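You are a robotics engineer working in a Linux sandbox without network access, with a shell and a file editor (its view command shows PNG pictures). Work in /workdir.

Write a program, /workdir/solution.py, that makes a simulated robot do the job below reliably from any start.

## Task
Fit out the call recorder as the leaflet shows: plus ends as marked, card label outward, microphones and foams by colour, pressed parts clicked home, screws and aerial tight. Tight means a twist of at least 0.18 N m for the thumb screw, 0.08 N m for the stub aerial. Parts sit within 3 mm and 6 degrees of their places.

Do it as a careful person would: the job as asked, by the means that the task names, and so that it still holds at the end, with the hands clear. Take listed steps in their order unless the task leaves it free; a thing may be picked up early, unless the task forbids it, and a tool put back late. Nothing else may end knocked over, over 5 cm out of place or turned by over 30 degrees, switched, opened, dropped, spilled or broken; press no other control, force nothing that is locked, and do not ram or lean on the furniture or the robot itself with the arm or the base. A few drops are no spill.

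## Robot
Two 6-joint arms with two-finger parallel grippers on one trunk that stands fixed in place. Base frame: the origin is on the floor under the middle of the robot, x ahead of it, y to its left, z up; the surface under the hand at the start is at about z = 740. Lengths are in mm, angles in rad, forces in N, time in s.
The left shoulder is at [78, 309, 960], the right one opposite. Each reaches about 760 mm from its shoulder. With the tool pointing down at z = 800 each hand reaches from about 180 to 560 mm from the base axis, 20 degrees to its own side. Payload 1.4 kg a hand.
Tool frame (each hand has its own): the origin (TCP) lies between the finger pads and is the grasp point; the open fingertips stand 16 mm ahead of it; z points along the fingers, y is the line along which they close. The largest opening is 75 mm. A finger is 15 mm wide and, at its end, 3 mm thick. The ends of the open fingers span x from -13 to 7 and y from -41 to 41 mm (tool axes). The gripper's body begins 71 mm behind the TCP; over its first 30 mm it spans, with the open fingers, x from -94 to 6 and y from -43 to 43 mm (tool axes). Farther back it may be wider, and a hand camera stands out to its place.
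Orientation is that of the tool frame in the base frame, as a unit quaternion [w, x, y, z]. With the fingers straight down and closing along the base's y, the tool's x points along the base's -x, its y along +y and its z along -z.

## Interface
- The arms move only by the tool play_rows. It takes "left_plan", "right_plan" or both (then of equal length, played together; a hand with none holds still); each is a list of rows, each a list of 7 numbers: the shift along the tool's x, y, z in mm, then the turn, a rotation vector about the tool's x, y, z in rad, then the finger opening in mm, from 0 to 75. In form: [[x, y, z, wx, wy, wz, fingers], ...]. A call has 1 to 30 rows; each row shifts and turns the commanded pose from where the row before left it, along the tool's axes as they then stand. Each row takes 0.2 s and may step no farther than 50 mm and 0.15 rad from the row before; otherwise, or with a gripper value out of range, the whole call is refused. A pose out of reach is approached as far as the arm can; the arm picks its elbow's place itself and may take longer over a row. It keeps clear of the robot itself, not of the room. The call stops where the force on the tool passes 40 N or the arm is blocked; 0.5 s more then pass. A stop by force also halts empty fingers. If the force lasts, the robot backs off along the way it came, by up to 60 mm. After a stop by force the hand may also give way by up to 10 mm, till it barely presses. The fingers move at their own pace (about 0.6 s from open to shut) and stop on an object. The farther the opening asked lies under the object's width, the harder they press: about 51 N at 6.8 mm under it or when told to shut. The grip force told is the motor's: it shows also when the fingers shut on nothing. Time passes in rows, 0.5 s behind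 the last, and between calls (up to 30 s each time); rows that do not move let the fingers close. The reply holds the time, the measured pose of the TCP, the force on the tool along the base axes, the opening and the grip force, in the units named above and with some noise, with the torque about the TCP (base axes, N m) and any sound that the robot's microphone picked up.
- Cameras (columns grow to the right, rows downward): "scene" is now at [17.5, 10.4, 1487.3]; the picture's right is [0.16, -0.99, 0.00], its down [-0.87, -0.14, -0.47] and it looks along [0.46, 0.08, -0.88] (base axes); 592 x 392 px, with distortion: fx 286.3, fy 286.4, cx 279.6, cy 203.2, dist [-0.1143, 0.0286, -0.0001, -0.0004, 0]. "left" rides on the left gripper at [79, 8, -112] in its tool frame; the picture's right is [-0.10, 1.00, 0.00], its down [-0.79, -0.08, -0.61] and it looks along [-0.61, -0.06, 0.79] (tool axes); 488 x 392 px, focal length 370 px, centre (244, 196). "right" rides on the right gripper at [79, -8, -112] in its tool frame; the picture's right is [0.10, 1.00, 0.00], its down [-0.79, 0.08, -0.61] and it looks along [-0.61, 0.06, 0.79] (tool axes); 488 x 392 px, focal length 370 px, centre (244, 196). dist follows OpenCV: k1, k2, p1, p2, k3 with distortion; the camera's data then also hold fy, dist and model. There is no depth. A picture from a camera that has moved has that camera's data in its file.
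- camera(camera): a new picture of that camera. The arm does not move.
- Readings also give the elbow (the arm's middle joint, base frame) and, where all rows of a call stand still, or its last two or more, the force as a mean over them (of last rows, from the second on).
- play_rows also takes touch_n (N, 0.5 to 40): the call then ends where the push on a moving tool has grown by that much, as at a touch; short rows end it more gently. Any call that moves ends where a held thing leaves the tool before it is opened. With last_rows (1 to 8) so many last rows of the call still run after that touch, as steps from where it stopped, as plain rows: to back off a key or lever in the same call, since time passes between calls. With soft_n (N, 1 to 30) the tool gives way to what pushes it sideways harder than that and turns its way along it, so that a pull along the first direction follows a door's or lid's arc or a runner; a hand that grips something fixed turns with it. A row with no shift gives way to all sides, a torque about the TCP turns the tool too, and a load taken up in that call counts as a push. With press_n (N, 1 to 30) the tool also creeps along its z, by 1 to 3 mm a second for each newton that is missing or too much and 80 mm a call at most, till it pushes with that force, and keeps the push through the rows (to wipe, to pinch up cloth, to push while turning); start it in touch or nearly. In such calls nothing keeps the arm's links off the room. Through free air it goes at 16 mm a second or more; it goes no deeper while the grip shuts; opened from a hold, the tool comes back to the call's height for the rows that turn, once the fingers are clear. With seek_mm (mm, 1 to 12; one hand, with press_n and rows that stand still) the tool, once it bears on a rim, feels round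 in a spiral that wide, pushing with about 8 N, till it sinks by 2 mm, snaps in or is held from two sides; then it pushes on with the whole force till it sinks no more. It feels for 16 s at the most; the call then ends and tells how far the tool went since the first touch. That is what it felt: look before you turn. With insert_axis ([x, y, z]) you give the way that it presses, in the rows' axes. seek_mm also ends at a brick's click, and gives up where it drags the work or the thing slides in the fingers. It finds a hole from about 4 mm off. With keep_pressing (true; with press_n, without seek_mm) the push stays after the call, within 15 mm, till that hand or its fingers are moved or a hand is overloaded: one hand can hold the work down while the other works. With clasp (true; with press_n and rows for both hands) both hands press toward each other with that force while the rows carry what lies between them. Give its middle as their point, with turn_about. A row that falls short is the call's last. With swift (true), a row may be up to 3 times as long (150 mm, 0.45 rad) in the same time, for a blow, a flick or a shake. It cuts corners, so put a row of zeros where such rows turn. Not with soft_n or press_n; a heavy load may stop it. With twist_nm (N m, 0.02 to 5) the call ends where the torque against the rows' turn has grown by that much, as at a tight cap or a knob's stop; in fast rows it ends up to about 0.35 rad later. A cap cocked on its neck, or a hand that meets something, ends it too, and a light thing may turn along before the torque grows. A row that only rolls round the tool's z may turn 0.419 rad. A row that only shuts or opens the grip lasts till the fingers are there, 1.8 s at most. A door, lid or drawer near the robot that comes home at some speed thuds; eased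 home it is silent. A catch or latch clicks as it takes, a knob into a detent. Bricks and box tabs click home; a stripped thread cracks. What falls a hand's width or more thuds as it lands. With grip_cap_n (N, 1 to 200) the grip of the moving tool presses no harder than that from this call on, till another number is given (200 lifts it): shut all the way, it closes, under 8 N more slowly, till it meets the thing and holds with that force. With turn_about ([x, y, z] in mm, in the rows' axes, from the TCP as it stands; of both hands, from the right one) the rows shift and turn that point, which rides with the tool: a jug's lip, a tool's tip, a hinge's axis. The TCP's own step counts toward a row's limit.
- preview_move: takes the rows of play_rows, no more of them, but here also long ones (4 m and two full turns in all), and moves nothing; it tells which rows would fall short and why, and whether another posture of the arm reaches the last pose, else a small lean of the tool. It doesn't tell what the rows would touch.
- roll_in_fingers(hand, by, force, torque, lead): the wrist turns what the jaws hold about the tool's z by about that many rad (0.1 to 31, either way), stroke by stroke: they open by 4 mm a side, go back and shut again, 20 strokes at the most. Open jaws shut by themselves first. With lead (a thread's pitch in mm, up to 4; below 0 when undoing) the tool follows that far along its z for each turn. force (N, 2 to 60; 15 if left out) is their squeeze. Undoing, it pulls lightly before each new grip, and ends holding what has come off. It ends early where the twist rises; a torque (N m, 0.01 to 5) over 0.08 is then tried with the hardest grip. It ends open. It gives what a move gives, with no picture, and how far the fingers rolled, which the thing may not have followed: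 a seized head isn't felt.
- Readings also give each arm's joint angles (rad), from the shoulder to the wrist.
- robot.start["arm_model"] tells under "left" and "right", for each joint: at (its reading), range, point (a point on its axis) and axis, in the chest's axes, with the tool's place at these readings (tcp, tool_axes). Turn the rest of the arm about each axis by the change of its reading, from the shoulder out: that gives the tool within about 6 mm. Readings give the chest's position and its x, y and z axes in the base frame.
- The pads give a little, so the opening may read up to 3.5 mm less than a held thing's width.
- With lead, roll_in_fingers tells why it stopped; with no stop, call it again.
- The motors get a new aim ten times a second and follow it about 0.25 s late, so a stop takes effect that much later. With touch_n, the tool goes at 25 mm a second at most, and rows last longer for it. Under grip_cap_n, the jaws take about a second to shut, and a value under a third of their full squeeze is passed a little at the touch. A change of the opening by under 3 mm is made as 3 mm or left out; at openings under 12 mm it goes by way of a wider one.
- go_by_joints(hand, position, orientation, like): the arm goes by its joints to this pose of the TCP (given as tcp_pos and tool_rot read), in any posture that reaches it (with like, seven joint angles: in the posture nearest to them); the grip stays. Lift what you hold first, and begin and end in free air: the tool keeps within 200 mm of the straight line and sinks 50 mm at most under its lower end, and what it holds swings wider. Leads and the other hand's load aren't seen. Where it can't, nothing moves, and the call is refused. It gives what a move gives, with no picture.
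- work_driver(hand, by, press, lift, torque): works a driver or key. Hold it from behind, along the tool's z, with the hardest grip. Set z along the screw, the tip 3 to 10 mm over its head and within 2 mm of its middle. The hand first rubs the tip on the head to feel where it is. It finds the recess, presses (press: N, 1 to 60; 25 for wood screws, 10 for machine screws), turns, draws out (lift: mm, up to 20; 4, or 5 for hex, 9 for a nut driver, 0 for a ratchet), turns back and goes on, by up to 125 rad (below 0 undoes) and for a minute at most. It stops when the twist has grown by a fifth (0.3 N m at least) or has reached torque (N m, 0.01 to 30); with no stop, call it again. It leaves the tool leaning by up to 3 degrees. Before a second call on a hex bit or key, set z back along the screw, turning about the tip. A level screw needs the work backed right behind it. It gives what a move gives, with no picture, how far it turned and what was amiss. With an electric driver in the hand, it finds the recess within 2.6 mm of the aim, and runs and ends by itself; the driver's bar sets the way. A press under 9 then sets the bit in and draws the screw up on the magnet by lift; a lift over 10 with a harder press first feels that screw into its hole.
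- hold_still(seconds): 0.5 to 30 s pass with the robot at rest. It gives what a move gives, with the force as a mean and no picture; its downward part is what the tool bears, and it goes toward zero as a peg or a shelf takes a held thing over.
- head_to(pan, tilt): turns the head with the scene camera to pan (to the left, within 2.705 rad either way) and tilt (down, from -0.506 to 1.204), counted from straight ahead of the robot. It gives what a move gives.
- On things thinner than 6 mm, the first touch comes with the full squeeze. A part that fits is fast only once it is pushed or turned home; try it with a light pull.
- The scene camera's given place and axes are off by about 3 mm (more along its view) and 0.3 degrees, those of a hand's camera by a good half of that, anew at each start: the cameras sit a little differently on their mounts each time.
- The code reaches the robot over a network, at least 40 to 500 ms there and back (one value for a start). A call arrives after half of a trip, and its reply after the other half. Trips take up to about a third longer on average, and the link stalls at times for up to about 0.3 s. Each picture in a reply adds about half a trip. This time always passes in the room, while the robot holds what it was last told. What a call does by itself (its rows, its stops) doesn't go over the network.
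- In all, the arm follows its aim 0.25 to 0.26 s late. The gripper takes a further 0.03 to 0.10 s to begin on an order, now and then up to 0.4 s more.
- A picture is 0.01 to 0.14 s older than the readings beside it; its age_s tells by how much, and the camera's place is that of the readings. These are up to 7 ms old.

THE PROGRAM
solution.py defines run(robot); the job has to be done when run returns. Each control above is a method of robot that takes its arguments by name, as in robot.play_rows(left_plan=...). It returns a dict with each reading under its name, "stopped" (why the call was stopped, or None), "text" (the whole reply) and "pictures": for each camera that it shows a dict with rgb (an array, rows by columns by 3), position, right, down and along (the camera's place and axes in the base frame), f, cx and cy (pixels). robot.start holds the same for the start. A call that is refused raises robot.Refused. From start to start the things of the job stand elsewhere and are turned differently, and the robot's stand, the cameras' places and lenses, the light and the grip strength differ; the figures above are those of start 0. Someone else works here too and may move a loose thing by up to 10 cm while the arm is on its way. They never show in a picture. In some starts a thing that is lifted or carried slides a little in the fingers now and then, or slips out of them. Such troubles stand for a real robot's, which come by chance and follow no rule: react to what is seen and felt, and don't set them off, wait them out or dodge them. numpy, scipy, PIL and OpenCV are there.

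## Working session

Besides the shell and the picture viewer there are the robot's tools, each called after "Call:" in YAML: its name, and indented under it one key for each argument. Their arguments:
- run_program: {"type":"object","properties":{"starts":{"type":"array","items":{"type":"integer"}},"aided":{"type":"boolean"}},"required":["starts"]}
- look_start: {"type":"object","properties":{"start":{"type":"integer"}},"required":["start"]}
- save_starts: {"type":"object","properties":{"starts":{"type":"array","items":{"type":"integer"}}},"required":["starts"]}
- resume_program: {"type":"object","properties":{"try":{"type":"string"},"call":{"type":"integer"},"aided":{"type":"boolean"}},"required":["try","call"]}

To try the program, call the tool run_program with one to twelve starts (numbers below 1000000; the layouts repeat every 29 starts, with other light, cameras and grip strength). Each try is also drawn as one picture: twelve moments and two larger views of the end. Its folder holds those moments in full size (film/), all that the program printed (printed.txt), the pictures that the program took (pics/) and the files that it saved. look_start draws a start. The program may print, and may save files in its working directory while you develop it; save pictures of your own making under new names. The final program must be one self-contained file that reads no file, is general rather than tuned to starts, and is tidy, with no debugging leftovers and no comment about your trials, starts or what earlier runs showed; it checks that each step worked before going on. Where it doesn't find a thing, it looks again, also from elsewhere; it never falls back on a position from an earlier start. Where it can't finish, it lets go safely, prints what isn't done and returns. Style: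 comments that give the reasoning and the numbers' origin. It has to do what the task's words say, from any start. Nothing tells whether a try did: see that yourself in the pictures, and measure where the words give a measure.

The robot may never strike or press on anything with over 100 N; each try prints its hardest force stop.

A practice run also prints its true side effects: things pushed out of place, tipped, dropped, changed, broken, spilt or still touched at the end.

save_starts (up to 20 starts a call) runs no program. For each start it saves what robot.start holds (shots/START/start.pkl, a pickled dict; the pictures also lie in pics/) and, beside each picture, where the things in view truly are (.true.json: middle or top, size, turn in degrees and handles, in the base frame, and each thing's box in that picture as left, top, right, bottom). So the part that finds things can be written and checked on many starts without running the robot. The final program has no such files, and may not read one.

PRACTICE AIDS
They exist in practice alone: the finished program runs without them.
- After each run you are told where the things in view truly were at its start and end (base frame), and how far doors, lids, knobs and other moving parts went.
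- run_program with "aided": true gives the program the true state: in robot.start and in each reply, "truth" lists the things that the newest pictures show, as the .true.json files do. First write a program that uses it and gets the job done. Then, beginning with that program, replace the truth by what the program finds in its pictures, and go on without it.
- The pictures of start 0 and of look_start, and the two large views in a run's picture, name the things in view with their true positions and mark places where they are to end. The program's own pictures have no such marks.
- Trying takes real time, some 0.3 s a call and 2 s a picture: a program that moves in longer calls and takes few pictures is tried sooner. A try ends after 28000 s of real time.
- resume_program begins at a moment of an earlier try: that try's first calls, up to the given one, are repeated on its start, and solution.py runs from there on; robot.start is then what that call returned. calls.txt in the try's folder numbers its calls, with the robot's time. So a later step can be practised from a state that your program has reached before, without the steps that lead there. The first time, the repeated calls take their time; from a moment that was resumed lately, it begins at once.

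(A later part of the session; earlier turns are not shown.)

View /workdir/tmp/a.png

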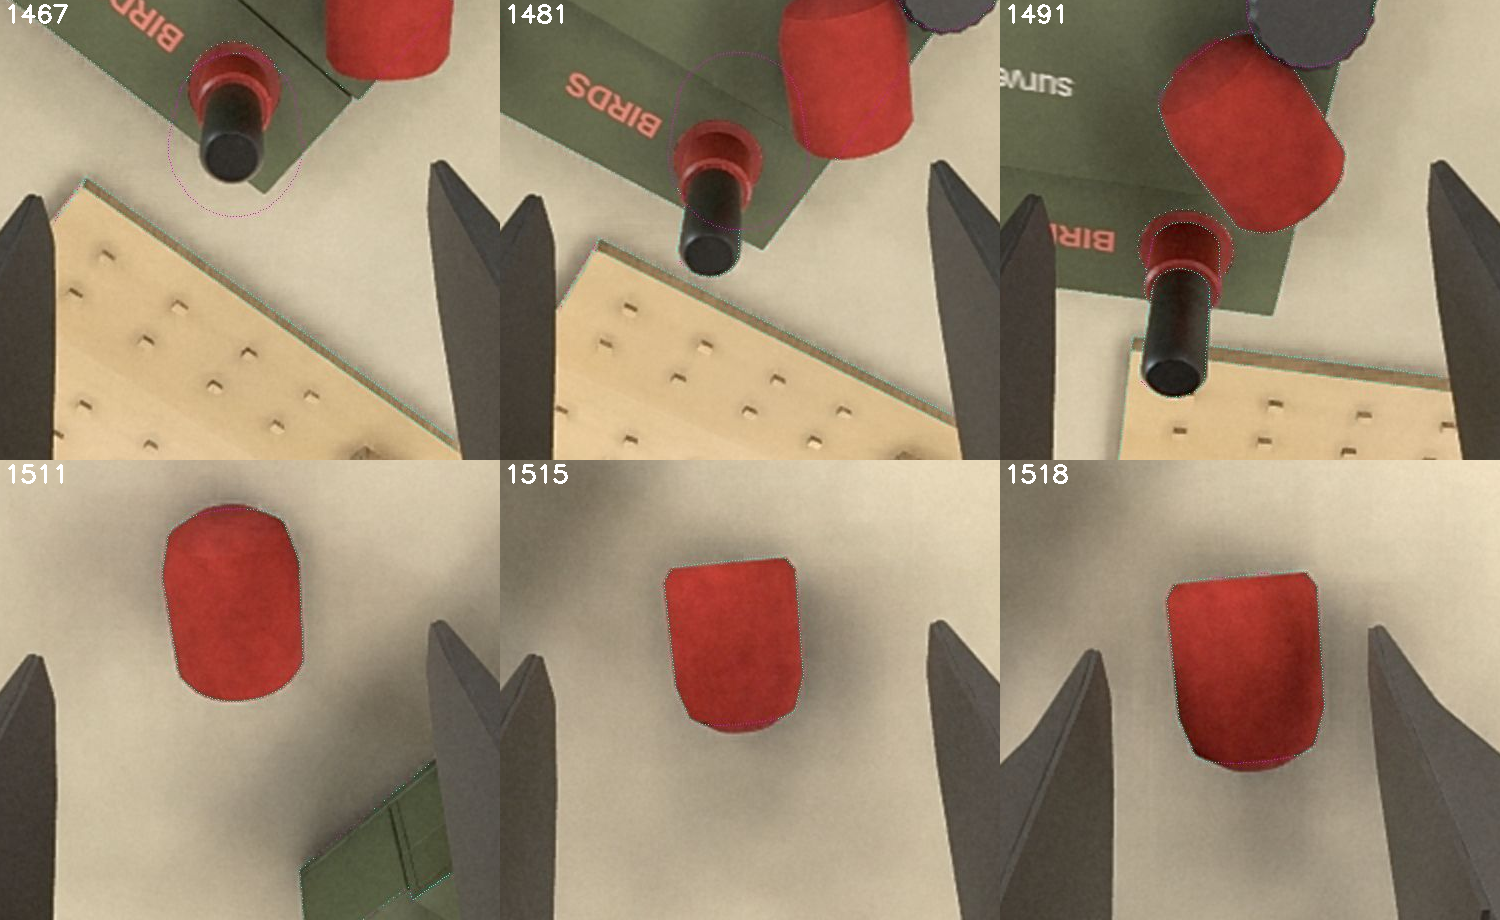

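```bash
cd /workdir; wc -l dev/p*.py; cat dev/p1_math.py dev/p2_models.py
```

```text
   168 dev/p1_math.py
   193 dev/p2_models.py
   343 dev/p3_vision.py
   421 dev/p4_arm.py
   337 dev/p5_world.py
   232 dev/p6_plan.py
   320 dev/p7_hands.py
   449 dev/p8_job.py
  2463 total
import copy
import itertools

import cv2
import numpy as np
from scipy.spatial.transform import Rotation

# ---------------------------------------------------------------- geometry
# Poses are 4 x 4 matrices, lengths are in mm and angles in rad.
X, Y, Z = np.eye(3)


def unit(v):
    v = np.asarray(v, float)
    return v / (np.linalg.norm(v, axis=-1, keepdims=True) + 1e-12)


def norm(v):
    return float(np.linalg.norm(v))


def shift(*p):
    T = np.eye(4)
    T[:3, 3] = p if len(p) == 3 else p[0]
    return T


def turn(vector):
    T = np.eye(4)
    T[:3, :3] = cv2.Rodrigues(np.asarray(vector, float))[0]
    return T


def frame(x, z, origin):
    """The pose with this z axis, and its x axis as near to x as can be."""
    z = unit(z)
    y = unit(np.cross(z, x))
    T = shift(origin)
    T[:3, :3] = np.array([np.cross(y, z), y, z]).T
    return T


def inv(T):
    out = np.eye(4)
    out[:3, :3] = T[:3, :3].T
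    out[:3, 3] = -T[:3, :3].T @ T[:3, 3]
    return out


def apply(T, points):
    return np.asarray(points, float) @ T[:3, :3].T + T[:3, 3]


def rotvec(T):
    return Rotation.from_matrix(T[:3, :3]).as_rotvec()


def nudge(x):
    """The pose of a shift x[:3] and a rotation vector x[3:6]."""
    T = turn(x[3:6])
    T[:3, 3] = x[:3]
    return T


def gap(A, B):
    """Shift and turn from pose A to pose B, in A's axes."""
    D = inv(A) @ B
    return np.r_[D[:3, 3], rotvec(D)]


def about(point, x):
    """The motion nudge(x) with its turn about `point`."""
    return shift(point) @ nudge(x) @ shift(-np.asarray(point, float))


def lever(T, origin, point):
    """Maps a small motion about `origin`, in T's axes, to that of `point` in the base's."""
    R = T[:3, :3]
    return np.block([[R, np.cross(R.T, point - origin).T], [np.zeros((3, 3)), R]])


def yaw_of(T):
    return float(np.arctan2(T[1, 0], T[0, 0]))


def wrap(angle):
    return (angle + np.pi) % (2 * np.pi) - np.pi


def circle(radius, centre, n=24):
    a = 2 * np.pi * np.arange(n) / n
    return np.c_[radius * np.cos(a), radius * np.sin(a), np.zeros(n)] + centre


def square(n):
    """A grid of n by n points between -1 and 1."""
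    return np.stack(np.meshgrid(*[np.linspace(-1, 1, n)] * 2), -1).reshape(-1, 2)


class Mesh:
    """Convex coloured faces. Faces that are not 'sure' hide what lies behind
    them, but their edges are not looked for in a picture."""

    def __init__(self):
        self.faces, self.colour, self.sure = [], [], []
        self.stub = 0       # a shorter edge counts as if it were this many px long

    def face(self, points, colour, sure=True):
        self.faces.append(np.asarray(points, float))
        self.colour.append(colour)
        self.sure.append(sure)

    def loft(self, rings, colours, sure=True):
        """Skin over rings (anticlockwise seen from the last one). One colour
        for each band; the two ends come first and last. None leaves it out."""
        rings = np.asarray(rings, float)
        if colours[0] is not None:
            self.face(rings[0][::-1], colours[0], sure)
        for a, b, colour in zip(rings, rings[1:], colours[1:]):
            for i in range(len(a) if colour is not None else 0):
                self.face([a[i - 1], a[i], b[i], b[i - 1]], colour, sure)
        if colours[-1] is not None:
            self.face(rings[-1], colours[-1], sure)

    def box(self, xs, ys, zs, colour, sure=True):
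        (x0, x1), (y0, y1) = sorted(xs), sorted(ys)
        self.loft([[(x0, y0, z), (x1, y0, z), (x1, y1, z), (x0, y1, z)] for z in zs], [colour] * 3, sure)

    def lathe(self, profile, colours, centre=(0, 0), sure=True):
        """A body of revolution from (radius, height) pairs."""
        self.loft([circle(r, (*centre, z)) for r, z in profile], colours, sure)

    def patch(self, xs, ys, z, colour, sure=True):
        (x0, x1), (y0, y1) = sorted(xs), sorted(ys)
        self.face([(x0, y0, z), (x1, y0, z), (x1, y1, z), (x0, y1, z)], colour, sure)

    def done(self, creases=False):
        """Finds the edges. Without `creases` only outlines and borders between
        colours count, since shading is hard to foresee on small round things."""
        self.colour = np.array(self.colour)
        self.points = np.vstack(self.faces)
        self.start = np.cumsum([0] + [len(f) for f in self.faces])
        self.normal = unit([np.cross(f, np.roll(f, -1, 0)).sum(0) for f in self.faces])
        owners = {}
        for k, f in enumerate(self.faces):
            keys = [tuple(p) for p in f.round(3)]
            for i in range(len(f) if self.sure[k] else 0):
                edge = (self.start[k] + (i - 1) % len(f), self.start[k] + i)
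                owners.setdefault(frozenset((keys[i - 1], keys[i])), [edge]).append(k)
        self.edge = np.array([o[0] for o in owners.values()], int).reshape(-1, 2)
        self.sides = np.array([(o[1], o[-1]) for o in owners.values()], int).reshape(-1, 2)
        a, b = self.sides.T
        self.sharp = ((a == b) | (self.colour[a] != self.colour[b])
                      | (creases & ((self.normal[a] * self.normal[b]).sum(1) < 0.8)))
        return self

    def dots(self, step):
        """About one point for each `step` squared of the surface: its place, its
        normal times the area it stands for, and its colour."""
        corners, owner = zip(*[(f[[0, i, i + 1]], k) for k, f in enumerate(self.faces) for i in range(1, len(f) - 1)])
        a, b, c = np.array(corners).transpose(1, 0, 2)
        total = np.cumsum(np.linalg.norm(np.cross(b - a, c - a), axis=1) / 2)
        n = int(total[-1] / step ** 2)
        k = np.searchsorted(total, (np.arange(n) + 0.5) * total[-1] / n)
        s, t = (np.arange(n)[:, None] * r % 1 for r in (0.7548777, 0.5698403))      # spread evenly
        points = a[k] + np.sqrt(s) * (b[k] - a[k] + t * (c[k] - b[k]))
        face = np.array(owner)[k]
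        return points, self.normal[face] * total[-1] / n, self.colour[face]
from p1_math import *

# ------------------------------------------------------------------ models
# Sizes were measured from pictures of the parts, and colours are as they look
# from above once the table's is scaled to MAT's. Each thing's z axis points up as it
# stands or is fitted, from its lowest point; a cell's runs from minus to plus.
TABLE = 740.0
MAT, GREEN, GREY, HOLE, BLACK, STEEL, BRASS, RED, YELLOW, ORANGE, BLUE, WHITE, WOOD, PAPER = range(14)
PAINTS = np.float32([(180, 166, 136), (80, 84, 55), (106, 101, 89), (18, 17, 14), (46, 44, 40), (118, 113, 103),
                     (140, 100, 42), (145, 44, 35), (180, 142, 32), (165, 100, 45), (50, 58, 78), (215, 206, 192),
                     (187, 156, 109), (205, 195, 177)])

# Places in the case: x runs along the deck toward the yellow socket, y toward the deck.
FLOOR, RIM, DECK, LID_TOP = 7.0, 28.0, 40.0, 45.0
CRADLES = [(-56, 2), (-56, -44), (8, 2), (8, -44)]
SLOT, RING, STUD = (66, -46), (66, 2), (0, 60.3)
BOSSES = [(-102.2, -21), (102.2, -21)]
SOCKETS = {"red": (-85, 60.3), "yellow": (85, 60.3)}
HOLDER = shift(-78, -35, 8.6)       # where the card stands on the board


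def slab(xs, ys, zs):
    """A box for the collision test."""
    low, high = np.sort([xs, ys, zs], 1).T
    return shift((low + high) / 2), (high - low) / 2, False


def drum(radius, zs, centre=(0, 0)):
    """An upright cylinder for the collision test."""
    return shift(*centre, np.mean(zs)), np.array([radius, radius, (zs[1] - zs[0]) / 2]), True


class Kind:
    """A sort of thing: how it looks, the room it takes and how it can rest.
    A rest is (tilt of its axis, height of its middle over what it rests on)."""

    def __init__(self, mesh, solids, rests=((0, None),), turns=1, weight=0.0):
        self.mesh, self.solids, self.weight = mesh, solids, weight      # the weight in N, where it matters
        self.soft = False
        self.twin = None            # the turn end for end, where the thing then looks much the same
        self.turns = turns          # how often it looks the same in a full turn; 0 if round
        self.length = mesh.points[:, 2].max()
        self.middle = np.array([0, 0, self.length / 2])
        self.size = np.linalg.norm(mesh.points - self.middle, axis=1).max()
        self.big = self.size > 100
        self.rests = [(tilt, self.length / 2 if height is None else height) for tilt, height in rests]
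        self.tilts = [tilt for tilt, height in rests if tilt or height is None]       # those on a bare top
        self.dots = mesh.dots(self.size / (9 if self.big else 6.5))
        balls = []
        for pose, half, is_round in solids:
            r = min(half.min(), 14)
            lines = [np.linspace(r - h, h - r, int((h - r) / max(r, 8) + 1.8)) for h in half]
            points = np.stack(np.meshgrid(*lines), -1).reshape(-1, 3)
            if is_round:
                points = points[np.hypot(*points[:, :2].T) <= half[0] - r + 0.01] if r == half[0] else \
                    np.vstack([circle(half[0] - r, (0, 0, z), 8) for z in lines[2]])
            balls += [(*p, r) for p in apply(pose, points)]
        self.balls = np.array(balls)


def make_case():
    m = Mesh()
    m.box((-115, 115), (39.7, 81), (2.6, DECK), GREEN)
    m.loft([[(d - 115, d - 81, z), (115 - d, d - 81, z), (115 - d, 38.8 - d, z), (d - 115, 38.8 - d, z)]
            for d, z in ((0, 2.6), (0, RIM), (2.8, RIM), (2.8, FLOOR))], [None, GREEN, GREEN, GREEN, GREY])
    m.lathe([(2.9, DECK), (2.9, 48)], [None, BRASS, BRASS], STUD)
    m.lathe([(12.9, FLOOR), (12.9, 15.3), (9.9, 15.3), (9.9, FLOOR + 0.1)], [None, BLACK, BLACK, BLACK, GREY], RING)
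    m.box((51, 81), (-51.5, -40.5), (FLOOR, 19), GREY, sure=False)
    solids = [slab((-115, 115), (39.7, 81), (0, DECK)), slab((-115, 115), (-81, 39), (0, FLOOR)),
              slab((-115, 115), (-81, -78.2), (0, RIM)), slab((-115, 115), (36, 39), (0, RIM)),
              drum(3, (DECK, 49), STUD), drum(13, (FLOOR, 16), RING), slab((51, 81), (-51.5, -40.5), (FLOOR, 20))]
    for s, colour, boss, socket in zip((-1, 1), (RED, YELLOW), BOSSES, SOCKETS.values()):
        m.box((s * 92.15, s * 112.2), (-30.1, -11.9), (FLOOR, RIM + 0.3), GREEN)
        m.face(circle(3.07, (*boss, RIM + 0.4)), HOLE)
        m.face(circle(14, (*socket, DECK + 0.1), 32), colour)
        m.face(circle(6.1, (*socket, DECK + 0.2)), HOLE)
        solids += [slab((s * 112, s * 115), (-81, 39), (0, RIM)), slab((s * 92, s * 113), (-30, -12), (0, RIM))]
    for x, y in CRADLES:
        m.patch((x + 1.2, x + 12.2), (y - 2, y + 2), FLOOR + 0.1, RED)
        m.patch((x + 4.7, x + 8.7), (y - 5.5, y + 5.5), FLOOR + 0.1, RED)
        for s in (-1, 1):
            m.box((x + s * 26, x + s * 29), (y - 7, y + 7), (FLOOR, 27.7), STEEL, sure=False)
            for t in (-1, 1):
                m.box((x + s * 16.85, x + s * 22.25), (y + t * 13.65, y + t * 15.65), (FLOOR, 21.1), BLACK)
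            solids += [slab((x + s * 25, x + s * 29), (y - 7, y + 7), (FLOOR, 28)),
                       slab((x + s * 17, x + s * 22), (y - 15.6, y + 15.6), (FLOOR, 21))]
    return Kind(m.done(creases=True), solids, weight=8.5)


def make_lid():
    m = Mesh()
    m.box((-115, 115), (-59.9, 59.9), (6, 22.8), GREEN)       # it stands on four tabs, 6 mm high
    m.loft([[(d - 35, d - 7, z), (35 - d, d - 7, z), (35 - d, 7 - d, z), (d - 35, 7 - d, z)]
            for d, z in ((0.3, 22.8), (0.3, 39.3), (1.7, 41))], [None, BLACK, BLACK, BLACK])       # the handle
    for x, _ in BOSSES:
        m.face(circle(3.5, (x, 0, 22.9)), HOLE)
    return Kind(m.done(creases=True), [slab((-115, 115), (-60, 60), (0, 23)), slab((-35, 35), (-7, 7), (23, 41))], weight=2.2)


def make_plank(length, width, height, fittings=()):
    m, boxes = Mesh(), [((-length, length), (-width, width), (0, height)), *fittings]
    for box in boxes:
        m.box(*box, WOOD, sure=box is boxes[0])
    return Kind(m.done(creases=True), [slab(*box) for box in boxes], turns=2)


def make_leaflet():
    """An A3 sheet on a stand, leaning back by 33 degrees. It is known by its three darkest pictures."""
    lean, m, dark = turn(0.57 * Y), Mesh(), Mesh()
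    m.face(apply(lean, [(0, 210, 2), (0, -210, 2), (0, -210, 301), (0, 210, 301)]), PAPER)
    for corners in ([(-77, 14), (-173, 14), (-173, 81), (-77, 81)], [(69, 42), (3, 14), (-19, 53), (45, 76)],
                    [(190, 136), (128, 112), (111, 135), (172, 159)]):
        for mesh in (m, dark):
            mesh.face(apply(lean, [(-0.3, y, z) for y, z in corners]), GREEN)
    kind = Kind(m.done(), [(lean @ shift(20, 0, 150), np.array([25, 212, 158]), False)])
    kind.dots = dark.done().dots(8)
    return kind


def make_card():
    m = Mesh()
    m.box((-11.95, 11.95), (-1, 1), (0, 32), BLUE)
    m.face([(-9.7, -1.1, 14.6), (9.7, -1.1, 14.6), (9.7, -1.1, 29.1), (-9.7, -1.1, 29.1)], WHITE)
    m.stub = 25     # seen on edge, only its 2 mm wide ends tell where it lies in its own plane
    return Kind(m.done(), [slab((-12, 12), (-1.5, 1.5), (0, 32))])


def make_round(profile, colours, drums, rests, steel=None, twin=None):
    """A turned part, maybe with a steel end. Turned over about the height `twin`, it looks much the same."""
    m = Mesh()
    m.lathe(profile, colours)
    if steel:
        m.lathe(steel, [STEEL] * len(steel) + [None])
    kind = Kind(m.done(), [drum(r, zs) for r, *zs in drums], rests, turns=0)
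    kind.twin = twin and about(twin * Z, np.r_[0, 0, 0, 0, np.pi, 0])
    return kind


def make_microphone(colour):
    return make_round([(9.7, 12.2), (10.1, 12.6), (10.1, 31.4), (9.7, 31.8), (7.8, 31.8), (7.8, 63.5), (6.1, 65.2)],
                      [colour] * 5 + [BLACK] * 3, [(5, 0, 12), (10.5, 12, 32), (8, 32, 65)],
                      [(1.64, 10), (0, 20.6)], steel=[(4, 0), (4.9, 1), (4.9, 12.2)])


def make_foam(colour):
    kind = make_round([(13.5, 0), (15.9, 3), (15.9, 28.8), (13.2, 37), (7.5, 39.3), (2, 40)], [colour] * 7,
                      [(16, 0, 40)], [(0, None), (1.57, 16)], twin=19.5)
    kind.soft = True
    return kind


CASE, LID, LEAFLET, CARD = make_case(), make_lid(), make_leaflet(), make_card()
BLOCK = make_plank(120, 60.2, 30)
# The board has sixteen pegs and, at x = -78, the card's holder.
BOARD = make_plank(110, 65, 8.6, [((-93, -63), (-40, -30), (8.6, 21))] + [
    ((x - 3, x + 3), (y - 2, y + 2), (8.6, 13)) for x in (-23, 14, 51, 88) for y in (-46.7, -23.3, 23.3, 46.7)])
CELL = make_round([(10.8, 0), (12.7, 0), (12.7, 31.6), (12.7, 47.4), (12.5, 48.1), (10.8, 48.1)],
                  [STEEL, BLUE, BLUE, ORANGE, BLUE, BLUE, STEEL], [(13, 0, 48.5)], [(1.571, 13), (0, None)], twin=24)
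DRIER = make_round([(8.7, 0), (9.35, 0.7), (9.35, 9.1), (9.35, 20.9), (9.35, 29.3), (8.7, 30)],
                   [WHITE, WHITE, WHITE, ORANGE, WHITE, WHITE, WHITE], [(9.5, 0, 30)], [(0, None), (1.571, 9.5)])
SCREW = make_round([(11.4, 31.8), (12.75, 33.1), (12.75, 44.4), (11.4, 45.8)], [BLACK] * 5,
                   [(3, 0, 23), (6, 23, 32), (12.7, 32, 46)], [(1.571, 12.6), (1.26, 9), (np.pi, None), (0, 0)],
                   steel=[(1.7, 0), (2.7, 1.5), (2.7, 23), (6, 23), (6, 31.8)], twin=38.8)
AERIAL = make_round([(10.4, 0), (10.4, 4.7), (10.4, 20), (4.4, 27), (4.4, 60.2), (3.4, 68.3)],
                    [BRASS, BRASS] + [BLACK] * 5, [(10.5, 0, 23), (4.5, 23, 69)], [(0, None), (1.571, 10.5), (1.71, 7.5)])
MICROPHONES = {"red": make_microphone(RED), "yellow": make_microphone(YELLOW)}
FOAMS = {"red": make_foam(RED), "yellow": make_foam(YELLOW)}

# A finger's sections: z, x of its far edge, y of its inner and outer faces. Its near face is at x = 6.2.
SECTIONS = np.array([(-61, -76, 3.1, 24.5), (-53.1, -66.5, 3.1, 25.25), (-10.6, -29.6, 0.97, 7.55),
                     (2.7, -16.8, 0, 5.17), (16.2, -4.65, 0.03, 2.8)])


def make_finger(s):
    m = Mesh()
    m.loft([[(x, s * a, z), (6.2, s * a, z), (6.2, s * b, z), (x, s * b, z)][::s] for z, x, a, b in SECTIONS], [BLACK] * 6)
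    return m.done()


def make_cover(*box):
    m = Mesh()
    m.box(*box, BLACK, sure=False)
    return m.done()


FINGERS = {s: make_finger(s) for s in (-1, 1)}
RACK, BODY = make_cover((-12, 6.5), (-31, 31), (-72, -61)), make_cover((-92, 4), (-43, 43), (-105, -71))


def hand_meshes(side, opening):
    """The fingers, the rack that the hand's camera sees on the outer one, and the gripper's body."""
    return [*((FINGERS[s], shift(0, s * opening / 2, 0)) for s in (-1, 1)),
            (RACK, shift(0, side * (opening / 2 - 6), 0)), (BODY, np.eye(4))]
```

```bash
cd /workdir; cat dev/p3_vision.py
```

```text
from p2_models import *

# ------------------------------------------------------------------ vision
# Things are found by drawing their models into a picture and moving them till
# the drawn edges lie on the picture's edges.
# Brightness and two colour differences; colour weighs more as shading spares it.
OPPONENT = np.float32([[0.33, 0.34, 0.33], [0.9, -0.9, 0], [0.4, 0.4, -0.8]])


class View:
    """A picture as a pinhole camera at `pose` (x right, y down, z along) sees it."""

    def __init__(self, rgb, f, centre, pose):
        self.rgb, self.f, self.centre, self.pose = rgb, f, np.array(centre, float), pose
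        self.size = np.array(rgb.shape[1::-1])
        self.raw, self.tones = rgb, rgb @ OPPONENT.T
        self.robot = []     # (mesh, pose in the camera's frame) of robot parts in view
        self.blind = np.zeros(rgb.shape[:2], np.uint8)      # pixels that tell nothing
        self.table = self.blind == 0                        # pixels with the table behind them

    def develop(self, gain):
        self.rgb = self.raw * gain
        self.tones = self.rgb @ OPPONENT.T

    def pixels(self, local):
        return self.f * local[..., :2] / np.maximum(local[..., 2:], 1.0) + self.centre

    def project(self, points):
        return self.pixels(apply(inv(self.pose), points))

    def rays(self, uv):
        uv = (np.asarray(uv, float) - self.centre) / self.f
        return np.concatenate([uv, np.ones_like(uv[..., :1])], -1) @ self.pose[:3, :3].T

    def at_height(self, uv, z):
        d = self.rays(uv)
        return self.pose[:3, 3] + d * (z - self.pose[2, 3]) / np.minimum(d[..., 2:], -1e-3)

    def window(self, mesh, pose, margin):
        """Corners of the part of the picture that holds this mesh."""
        uv = self.project(apply(pose, mesh.points))
        low = np.clip(uv.min(0) - margin, 0, self.size - 2).astype(int)
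        return low, np.clip(uv.max(0) + margin + 1, low + 2, self.size).astype(int)


class Drawing:
    """What a view would show of items = [(mesh, pose), ...] and the robot.
    owner is the item's index, -1 for the table and -2 for the robot."""

    def __init__(self, view, items, window=None):
        self.low, high = window or (np.zeros(2, int), view.size)
        shape = tuple((high - self.low)[::-1])
        self.f = view.f
        self.centre = view.centre - self.low
        self.near = np.zeros(shape, np.float32)     # 1 / depth
        self.owner = np.full(shape, -1, np.int16)
        self.rgb = np.empty(shape + (3,), np.float32)
        self.rgb[:] = PAINTS[MAT]
        self.paint = np.full(shape, MAT, np.uint8)
        self.up = view.pose[2, :3]
        back = inv(view.pose)
        for k, (mesh, pose) in enumerate(items):
            self.add(mesh, back @ pose, k)
        for mesh, local in view.robot:
            self.add(mesh, local, -2)

    def add(self, mesh, local, owner):
        P = apply(local, mesh.points)
        N = mesh.normal @ local[:3, :3].T
        first = mesh.start[:-1]
        away = (N * P[first]).sum(1)
        uv = self.f * P[:, :2] / np.maximum(P[:, 2:], 5.0) + self.centre
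        size = self.near.shape[::-1]
        low = np.clip(np.floor(np.minimum.reduceat(uv, first)), 0, size).astype(int)
        high = np.clip(np.ceil(np.maximum.reduceat(uv, first)) + 1, 0, size).astype(int)
        shown = (away < -1e-3) & (high > low).all(1) & (np.minimum.reduceat(P[:, 2], first) > 5)
        colour = PAINTS[mesh.colour] * (0.64 + 0.36 * N @ self.up)[:, None]    # the light comes from above
        for k in np.flatnonzero(shown):
            (u0, v0), (u1, v1) = low[k], high[k]
            mask = np.zeros((v1 - v0, u1 - u0), np.uint8)
            corners = (uv[mesh.start[k]:mesh.start[k + 1]] - low[k]) * 16
            cv2.fillConvexPoly(mask, np.rint(corners).astype(np.int32), 1, shift=4)
            a, b, c = N[k] / away[k]
            near = ((np.arange(u0, u1) - self.centre[0]) * (a / self.f)
                    + ((np.arange(v0, v1) - self.centre[1]) * (b / self.f) + c)[:, None])
            near = np.minimum(near, 1 / P[mesh.start[k]:mesh.start[k + 1], 2].min())
            area = np.s_[v0:v1, u0:u1]
            wins = (mask > 0) & (near > self.near[area])
            self.near[area][wins] = near[wins]
            self.owner[area][wins] = owner
            self.rgb[area][wins] = colour[k]
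            self.paint[area][wins] = mesh.colour[k]

    def read(self, layer, uv):
        return pixel(layer, uv - self.low)


def pixel(image, uv):
    uv = np.clip(np.rint(uv).astype(int), 0, np.array(image.shape[1::-1]) - 1)
    return image[uv[..., 1], uv[..., 0]]


def sample(image, uv):
    uv = uv.astype(np.float32)
    return cv2.remap(image, uv[..., 0], uv[..., 1], cv2.INTER_LINEAR, borderMode=cv2.BORDER_REPLICATE)


def likeness(seen, wanted, level, shiny):
    """0..1: how well colour steps `seen` match the steps `wanted` where the picture has the
    brightness `level`. Steel mirrors the room, so at its `shiny` edges any step will do."""
    size, due = np.linalg.norm(seen, axis=-1), np.linalg.norm(wanted, axis=-1)
    cos = np.where(shiny, 0.9, (seen * wanted).sum(-1) / (size * due + 1e-6))
    strong = size ** 2 / (size ** 2 + (0.16 * due + 0.03 * level + 2) ** 2)
    return strong * np.maximum(cos, 0) ** 2


class Outline:
    """Points on the edges of items[index] that a view should show, each with
    the colour step that is to be expected across it."""

    def __init__(self, view, items, index, margin=12, most=450):
        self.view = view
        mesh, pose = items[index]
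        local = inv(view.pose) @ pose
        P = apply(local, mesh.points)
        front = (mesh.normal @ local[:3, :3].T * P[mesh.start[:-1]]).sum(1) < 0
        a, b = front[mesh.sides].T
        shown = ((a != b) | (mesh.sharp & a)) & (P[mesh.edge, 2].min(1) > 10)
        ends, uv = mesh.edge[shown], view.pixels(P)
        span = uv[ends[:, 1]] - uv[ends[:, 0]]
        length = np.clip(np.linalg.norm(span, axis=1), mesh.stub, 600) + 1e-6
        total = np.r_[0, np.cumsum(length)]
        along = np.arange(0.7, total[-1], np.clip(total[-1] / 1500, 1.5, 3))
        k = np.searchsorted(total, along) - 1
        share = ((along - total[k]) / length[k])[:, None]
        self.normal = unit(span[k]) @ [[0, 1], [-1, 0]]
        self.shiny = (mesh.colour[mesh.sides[shown][k]] == STEEL).all(1)
        self.points = (1 - share) * mesh.points[ends[k, 0]] + share * mesh.points[ends[k, 1]]
        seen = apply(local, self.points)
        self.uv = view.pixels(seen)

        drawing = Drawing(view, items, view.window(mesh, pose, margin + 4))
        across = self.uv[:, None] + self.normal[:, None] * np.array([-1.6, 1.6])[:, None]
        tones = drawing.read(drawing.rgb, across) @ OPPONENT.T
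        # Shade can undo a small step in brightness, so there the colour counts the more.
        self.stress = np.ones((len(tones), 3), np.float32)
        self.stress[:, 0] = np.clip(np.abs(tones[:, 1, 0] - tones[:, 0, 0]) / (0.42 * tones[..., 0].mean(1)), 0.45, 1) ** 2
        self.step = (tones[:, 1] - tones[:, 0]) * self.stress
        self.stress[self.shiny], self.step[self.shiny] = 1, (40, 0, 0)
        owner = drawing.read(drawing.owner, across)
        hidden = cv2.dilate((drawing.owner == -2).astype(np.uint8), np.ones((5, 5), np.uint8))
        keep = np.flatnonzero(
            (drawing.read(drawing.near, across).min(1) * (seen[:, 2] - 2.5) < 1) & (owner == index).any(1)
            & (np.linalg.norm(self.step, axis=1) > 12) & (drawing.read(hidden, self.uv) == 0)
            & ((self.uv > 3) & (self.uv < view.size - 4)).all(1) & (pixel(view.blind, self.uv) == 0))
        if len(keep) > most:
            keep = keep[np.linspace(0, len(keep) - 1, most).astype(int)]
        for name in ("shiny", "normal", "points", "uv", "step", "stress"):
            setattr(self, name, getattr(self, name)[keep])
        self.count = len(keep)

    def slide(self, reach, best=3):
        """The likeliest shifts in the picture, within `reach` px, of the outline as a whole."""
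        pick = np.s_[::max(1, self.count // 160)]
        stride = 1.0 if reach <= 10 else 2.0
        line = np.arange(-reach, reach + 0.1, stride)
        shifts = np.stack(np.meshgrid(line, line), -1).reshape(-1, 2)
        soft = cv2.GaussianBlur(self.view.tones, (0, 0), 0.6 * stride)
        at = self.uv[pick] + shifts[:, None]
        a, b = (sample(soft, at + s * stride * self.normal[pick]) for s in (-1.1, 1.1))
        score = likeness((b - a) * self.stress[pick], self.step[pick], (a + b)[..., 0] / 2 * self.stress[pick, 0], self.shiny[pick])
        score = score.mean(1).reshape(len(line), -1)
        peaks = np.flatnonzero(score >= cv2.dilate(score, np.ones((5, 5), np.uint8)))
        peaks = peaks[np.argsort(-score.ravel()[peaks])[:best]]
        return [(float(score.ravel()[k]), shifts[k]) for k in peaks]

    def search(self, reach):
        """Finds up to four edges across each point, to a fraction of a pixel."""
        s = np.arange(-reach - 1.5, reach + 1.6, 0.5)
        at = self.uv[:, None] + self.normal[:, None] * s[:, None]
        side = self.normal[:, None, ::-1] * (0.8, -0.8)
        line = sum(sample(self.view.tones, at + k * side) for k in (-1, 0, 1)) / 3 * self.stress[:, None]
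        steps, s = line[:, 4:] - line[:, :-4], s[2:-2]
        shiny = self.shiny[:, None]
        rise = np.where(shiny, np.linalg.norm(steps, axis=-1), (steps * unit(self.step)[:, None]).sum(-1))
        left, mid, right = rise[:, :-2], rise[:, 1:-1], rise[:, 2:]
        quality = likeness(steps, self.step[:, None], line[:, 2:-2, 0], shiny)[:, 1:-1] * ((mid >= left) & (mid > right))
        exact = s[1:-1] + 0.25 * (right - left) / np.maximum(2 * mid - left - right, 1e-6)
        top = np.argsort(-quality, axis=1)[:, :4]
        self.quality = np.take_along_axis(quality, top, 1)
        self.found = np.clip(np.take_along_axis(exact, top, 1), -reach - 1, reach + 1)

    def offsets(self, local):
        return ((self.view.pixels(apply(local, self.points)) - self.uv) * self.normal).sum(1)

    def match(self, offsets, blur):
        """Each point's miss in px and its weight, taking edges within about `blur` px."""
        miss = offsets[:, None] - self.found
        w = self.quality * np.exp(-0.5 * (miss / blur) ** 2)
        total = w.sum(1) + 1e-9
        return (w * miss).sum(1) / total, total / (total + 0.25)

    def support(self, offsets):
        """The share of the outline that lies on a fitting edge."""
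        miss = offsets[:, None] - self.found
        return float((self.quality * np.exp(-0.5 * (miss / 1.1) ** 2)).max(1).mean())


STEPS = np.diag(np.repeat([1e-3, 1e-5], 3))       # for derivatives by differences


def settle(outline, place, x, prior, blurs):
    """Least squares on edges. place(x) is the outline's pose in the camera's
    frame; x is drawn toward zero with the information matrix `prior`.
    Returns x, the outline's support and the information that it adds."""
    for k, blur in enumerate(blurs):
        now = outline.offsets(place(x))
        if k % 3 == 0:
            J = np.array([(outline.offsets(place(x + d)) - now) / d.sum() for d in STEPS]).T
        miss, weight = outline.match(now, blur)
        # Neighbouring points err together, so each counts for less than its own 0.3 px.
        weight = weight / (1.0 + blur ** 2)
        H = J.T @ (J * weight[:, None])
        x = x - np.linalg.solve(H + prior, J.T @ (weight * miss) + prior @ x)
    return x, outline.support(outline.offsets(place(x))), H


WIDE = (3.5, 3, 2.5, 2, 1.6, 1.3, 1, 1, 0.8)
NARROW = (1.5, 1.2, 1, 0.8, 0.7, 0.7)


def fit(view, moving, others, centre, cov):
    """Moves the first of the items `moving` about `centre` onto the picture's edges, given
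    the covariance of that motion; the rest ride on it. Returns as settle()
    does, and the number of the outline's points; or None."""
    pose, back = moving[0][1], inv(view.pose)
    prior = np.linalg.inv(cov)

    def place(x):
        return back @ about(centre, x) @ pose

    def outline(x, margin=12):
        return Outline(view, [(mesh, about(centre, x) @ T) for mesh, T in moving] + others, 0, margin)

    first = outline(np.zeros(6))
    if first.count < 12:
        return None
    # First the outline is slid about as a whole, also turned a little round the line of sight.
    middle = apply(pose, first.points).mean(0)
    J = np.array([(view.project(apply(about(centre, d), middle)) - view.project(middle)) / 1e-4
                  for d in np.eye(6) * 1e-4]).T
    reach = int(np.clip(3 * np.sqrt(np.linalg.eigvalsh(J @ cov @ J.T)[-1]), 4, 48))
    gain = cov @ J.T @ np.linalg.inv(J @ cov @ J.T + np.eye(2) * 0.25)
    ray = np.r_[0, 0, 0, unit(middle - view.pose[:3, 3])]
    roll = cov @ ray / np.sqrt(ray @ cov @ ray)
    roll -= gain @ J @ roll
    starts = []
    for k in (0, -1.3, 1.3) if abs(roll @ ray) * norm(first.uv.std(0)) > 2.5 else (0,):
        shape = outline(k * roll) if k else first
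        if shape.count >= 12:
            starts += [(score * np.exp(-0.01 * (x @ prior @ x)), x) for score, d in shape.slide(reach, 2)
                       for x in [k * roll + gain @ d]]
    starts.sort(key=lambda s: -s[0])
    best = None
    for score, x in starts[:3]:
        if score < 0.75 * starts[0][0]:
            break
        for blurs, span in ((WIDE, 7), (WIDE[3:], 4), (NARROW, 3))[int(reach <= 8):]:
            shape = outline(x, span)
            if shape.count < 12:
                break
            shape.search(span)
            x, support, H = settle(shape, place, x, prior, blurs)
        else:
            if best is None or support > best[1]:
                best = x, support, H, shape.count
    return best


def misfit(rgb, paint, blur=0.06):
    """How badly a paint explains each pixel. Shade dims a paint; gloss, and
    blur by about the share `blur`, mix the colour of table or wood into it."""
    own, mat = PAINTS[paint], PAINTS[MAT]
    share, spread, mixed = {MAT: (0.95, 0.13, 0), WOOD: (0.9, 0.17, 0), WHITE: (0.85, 0.15, 0.03)}.get(paint, (0.78, 0.2, blur))
    ways = np.array([own * spread, mat * (mixed + 0.02), (PAINTS[WOOD] - mat) * mixed * 1.5])
    cov = ways.T @ ways + np.eye(3) * 3.5 ** 2
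    d = (rgb - (share * own + mixed * mat)) @ np.linalg.cholesky(np.linalg.inv(cov)).astype(np.float32)
    return np.log1p(np.minimum(np.einsum("...i,...i", d, d), 50) / 3) + np.float32(np.log(np.linalg.det(cov) / 2e5) / 6)


class Clues:
    """For each pixel, how much better a paint explains it than the things
    that are known already. This finds things anywhere, to a few mm."""

    def __init__(self, view, items, play):
        self.view, self.play = view, np.ones((2 * play + 1,) * 2, np.uint8)
        smooth = cv2.GaussianBlur(view.rgb, (0, 0), 0.5)
        blur = 0.04 + 0.035 * (view.pose[2, 3] - TABLE) / view.f        # it grows with the size of a pixel
        self.costs = np.array([misfit(smooth, paint, blur) for paint in range(len(PAINTS))])
        self.rest = self.costs[MAT].copy()
        self.near = np.zeros_like(self.rest)
        self.open = (view.blind == 0) & view.table
        self.explain(items)

    def explain(self, items, window=None):
        """Takes known things into account; they may be drawn `play` px off."""
        drawing = Drawing(self.view, items, window)
        (u, v), (h, w) = drawing.low, drawing.near.shape
        area = np.s_[v:v + h, u:u + w]
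        for paint in np.unique(drawing.paint):
            there = cv2.dilate((drawing.paint == paint).astype(np.uint8), self.play) > 0
            np.minimum(self.rest[area], self.costs[paint][area], out=self.rest[area], where=there)
        self.near[area] = np.maximum(self.near[area], drawing.near)
        # The leaflet shows pictures of the very things that are looked for.
        covered = (drawing.owner == -2) | np.isin(drawing.owner, [k for k, (m, _) in enumerate(items) if m is LEAFLET.mesh])
        self.open[area] &= cv2.dilate(covered.astype(np.uint8), np.ones((7, 7), np.uint8)) == 0

    def copy(self):
        twin = copy.copy(self)
        twin.rest, twin.near, twin.open = self.rest.copy(), self.near.copy(), self.open.copy()
        return twin

    def maps(self, kind):
        paints, index = np.unique(kind.dots[2], return_inverse=True)
        return (self.rest - self.costs[paints]) * self.open, index

    def weigh(self, kind, maps, attitude, centres, stride=1):
        """The clues under a thing in this attitude at each of `centres`: their sum
        over its whole area, as a mean, and the share of that area that is in sight."""
        (layers, index), view = maps, self.view
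        back = inv(view.pose)
        R = (back @ attitude)[:3, :3]
        centres = apply(back, centres).astype(np.float32)
        area = np.maximum(-unit(centres) @ (kind.dots[1][::stride] @ R.T).T, 0).astype(np.float32)
        used = area.any(0)
        area, P = area[:, used], centres[:, None] + ((kind.dots[0][::stride][used] - kind.middle) @ R.T).astype(np.float32)
        u, v = (np.rint(P[..., i] / np.maximum(P[..., 2], 1) * view.f + view.centre[i]).astype(np.int32) for i in (0, 1))
        at = np.clip(v, 0, view.size[1] - 1) * view.size[0] + np.clip(u, 0, view.size[0] - 1)
        shown = area * ((u >= 0) & (u < view.size[0]) & (v >= 0) & (v < view.size[1])
                        & self.open.take(at) & (self.near.take(at) * (P[..., 2] - 9) < 1))
        whole = area.sum(1) + 1e-6
        total = (shown * layers.take(at + index[::stride][used] * self.rest.size)).sum(1)
        return total * stride, total / whole, shown.sum(1) / whole
```

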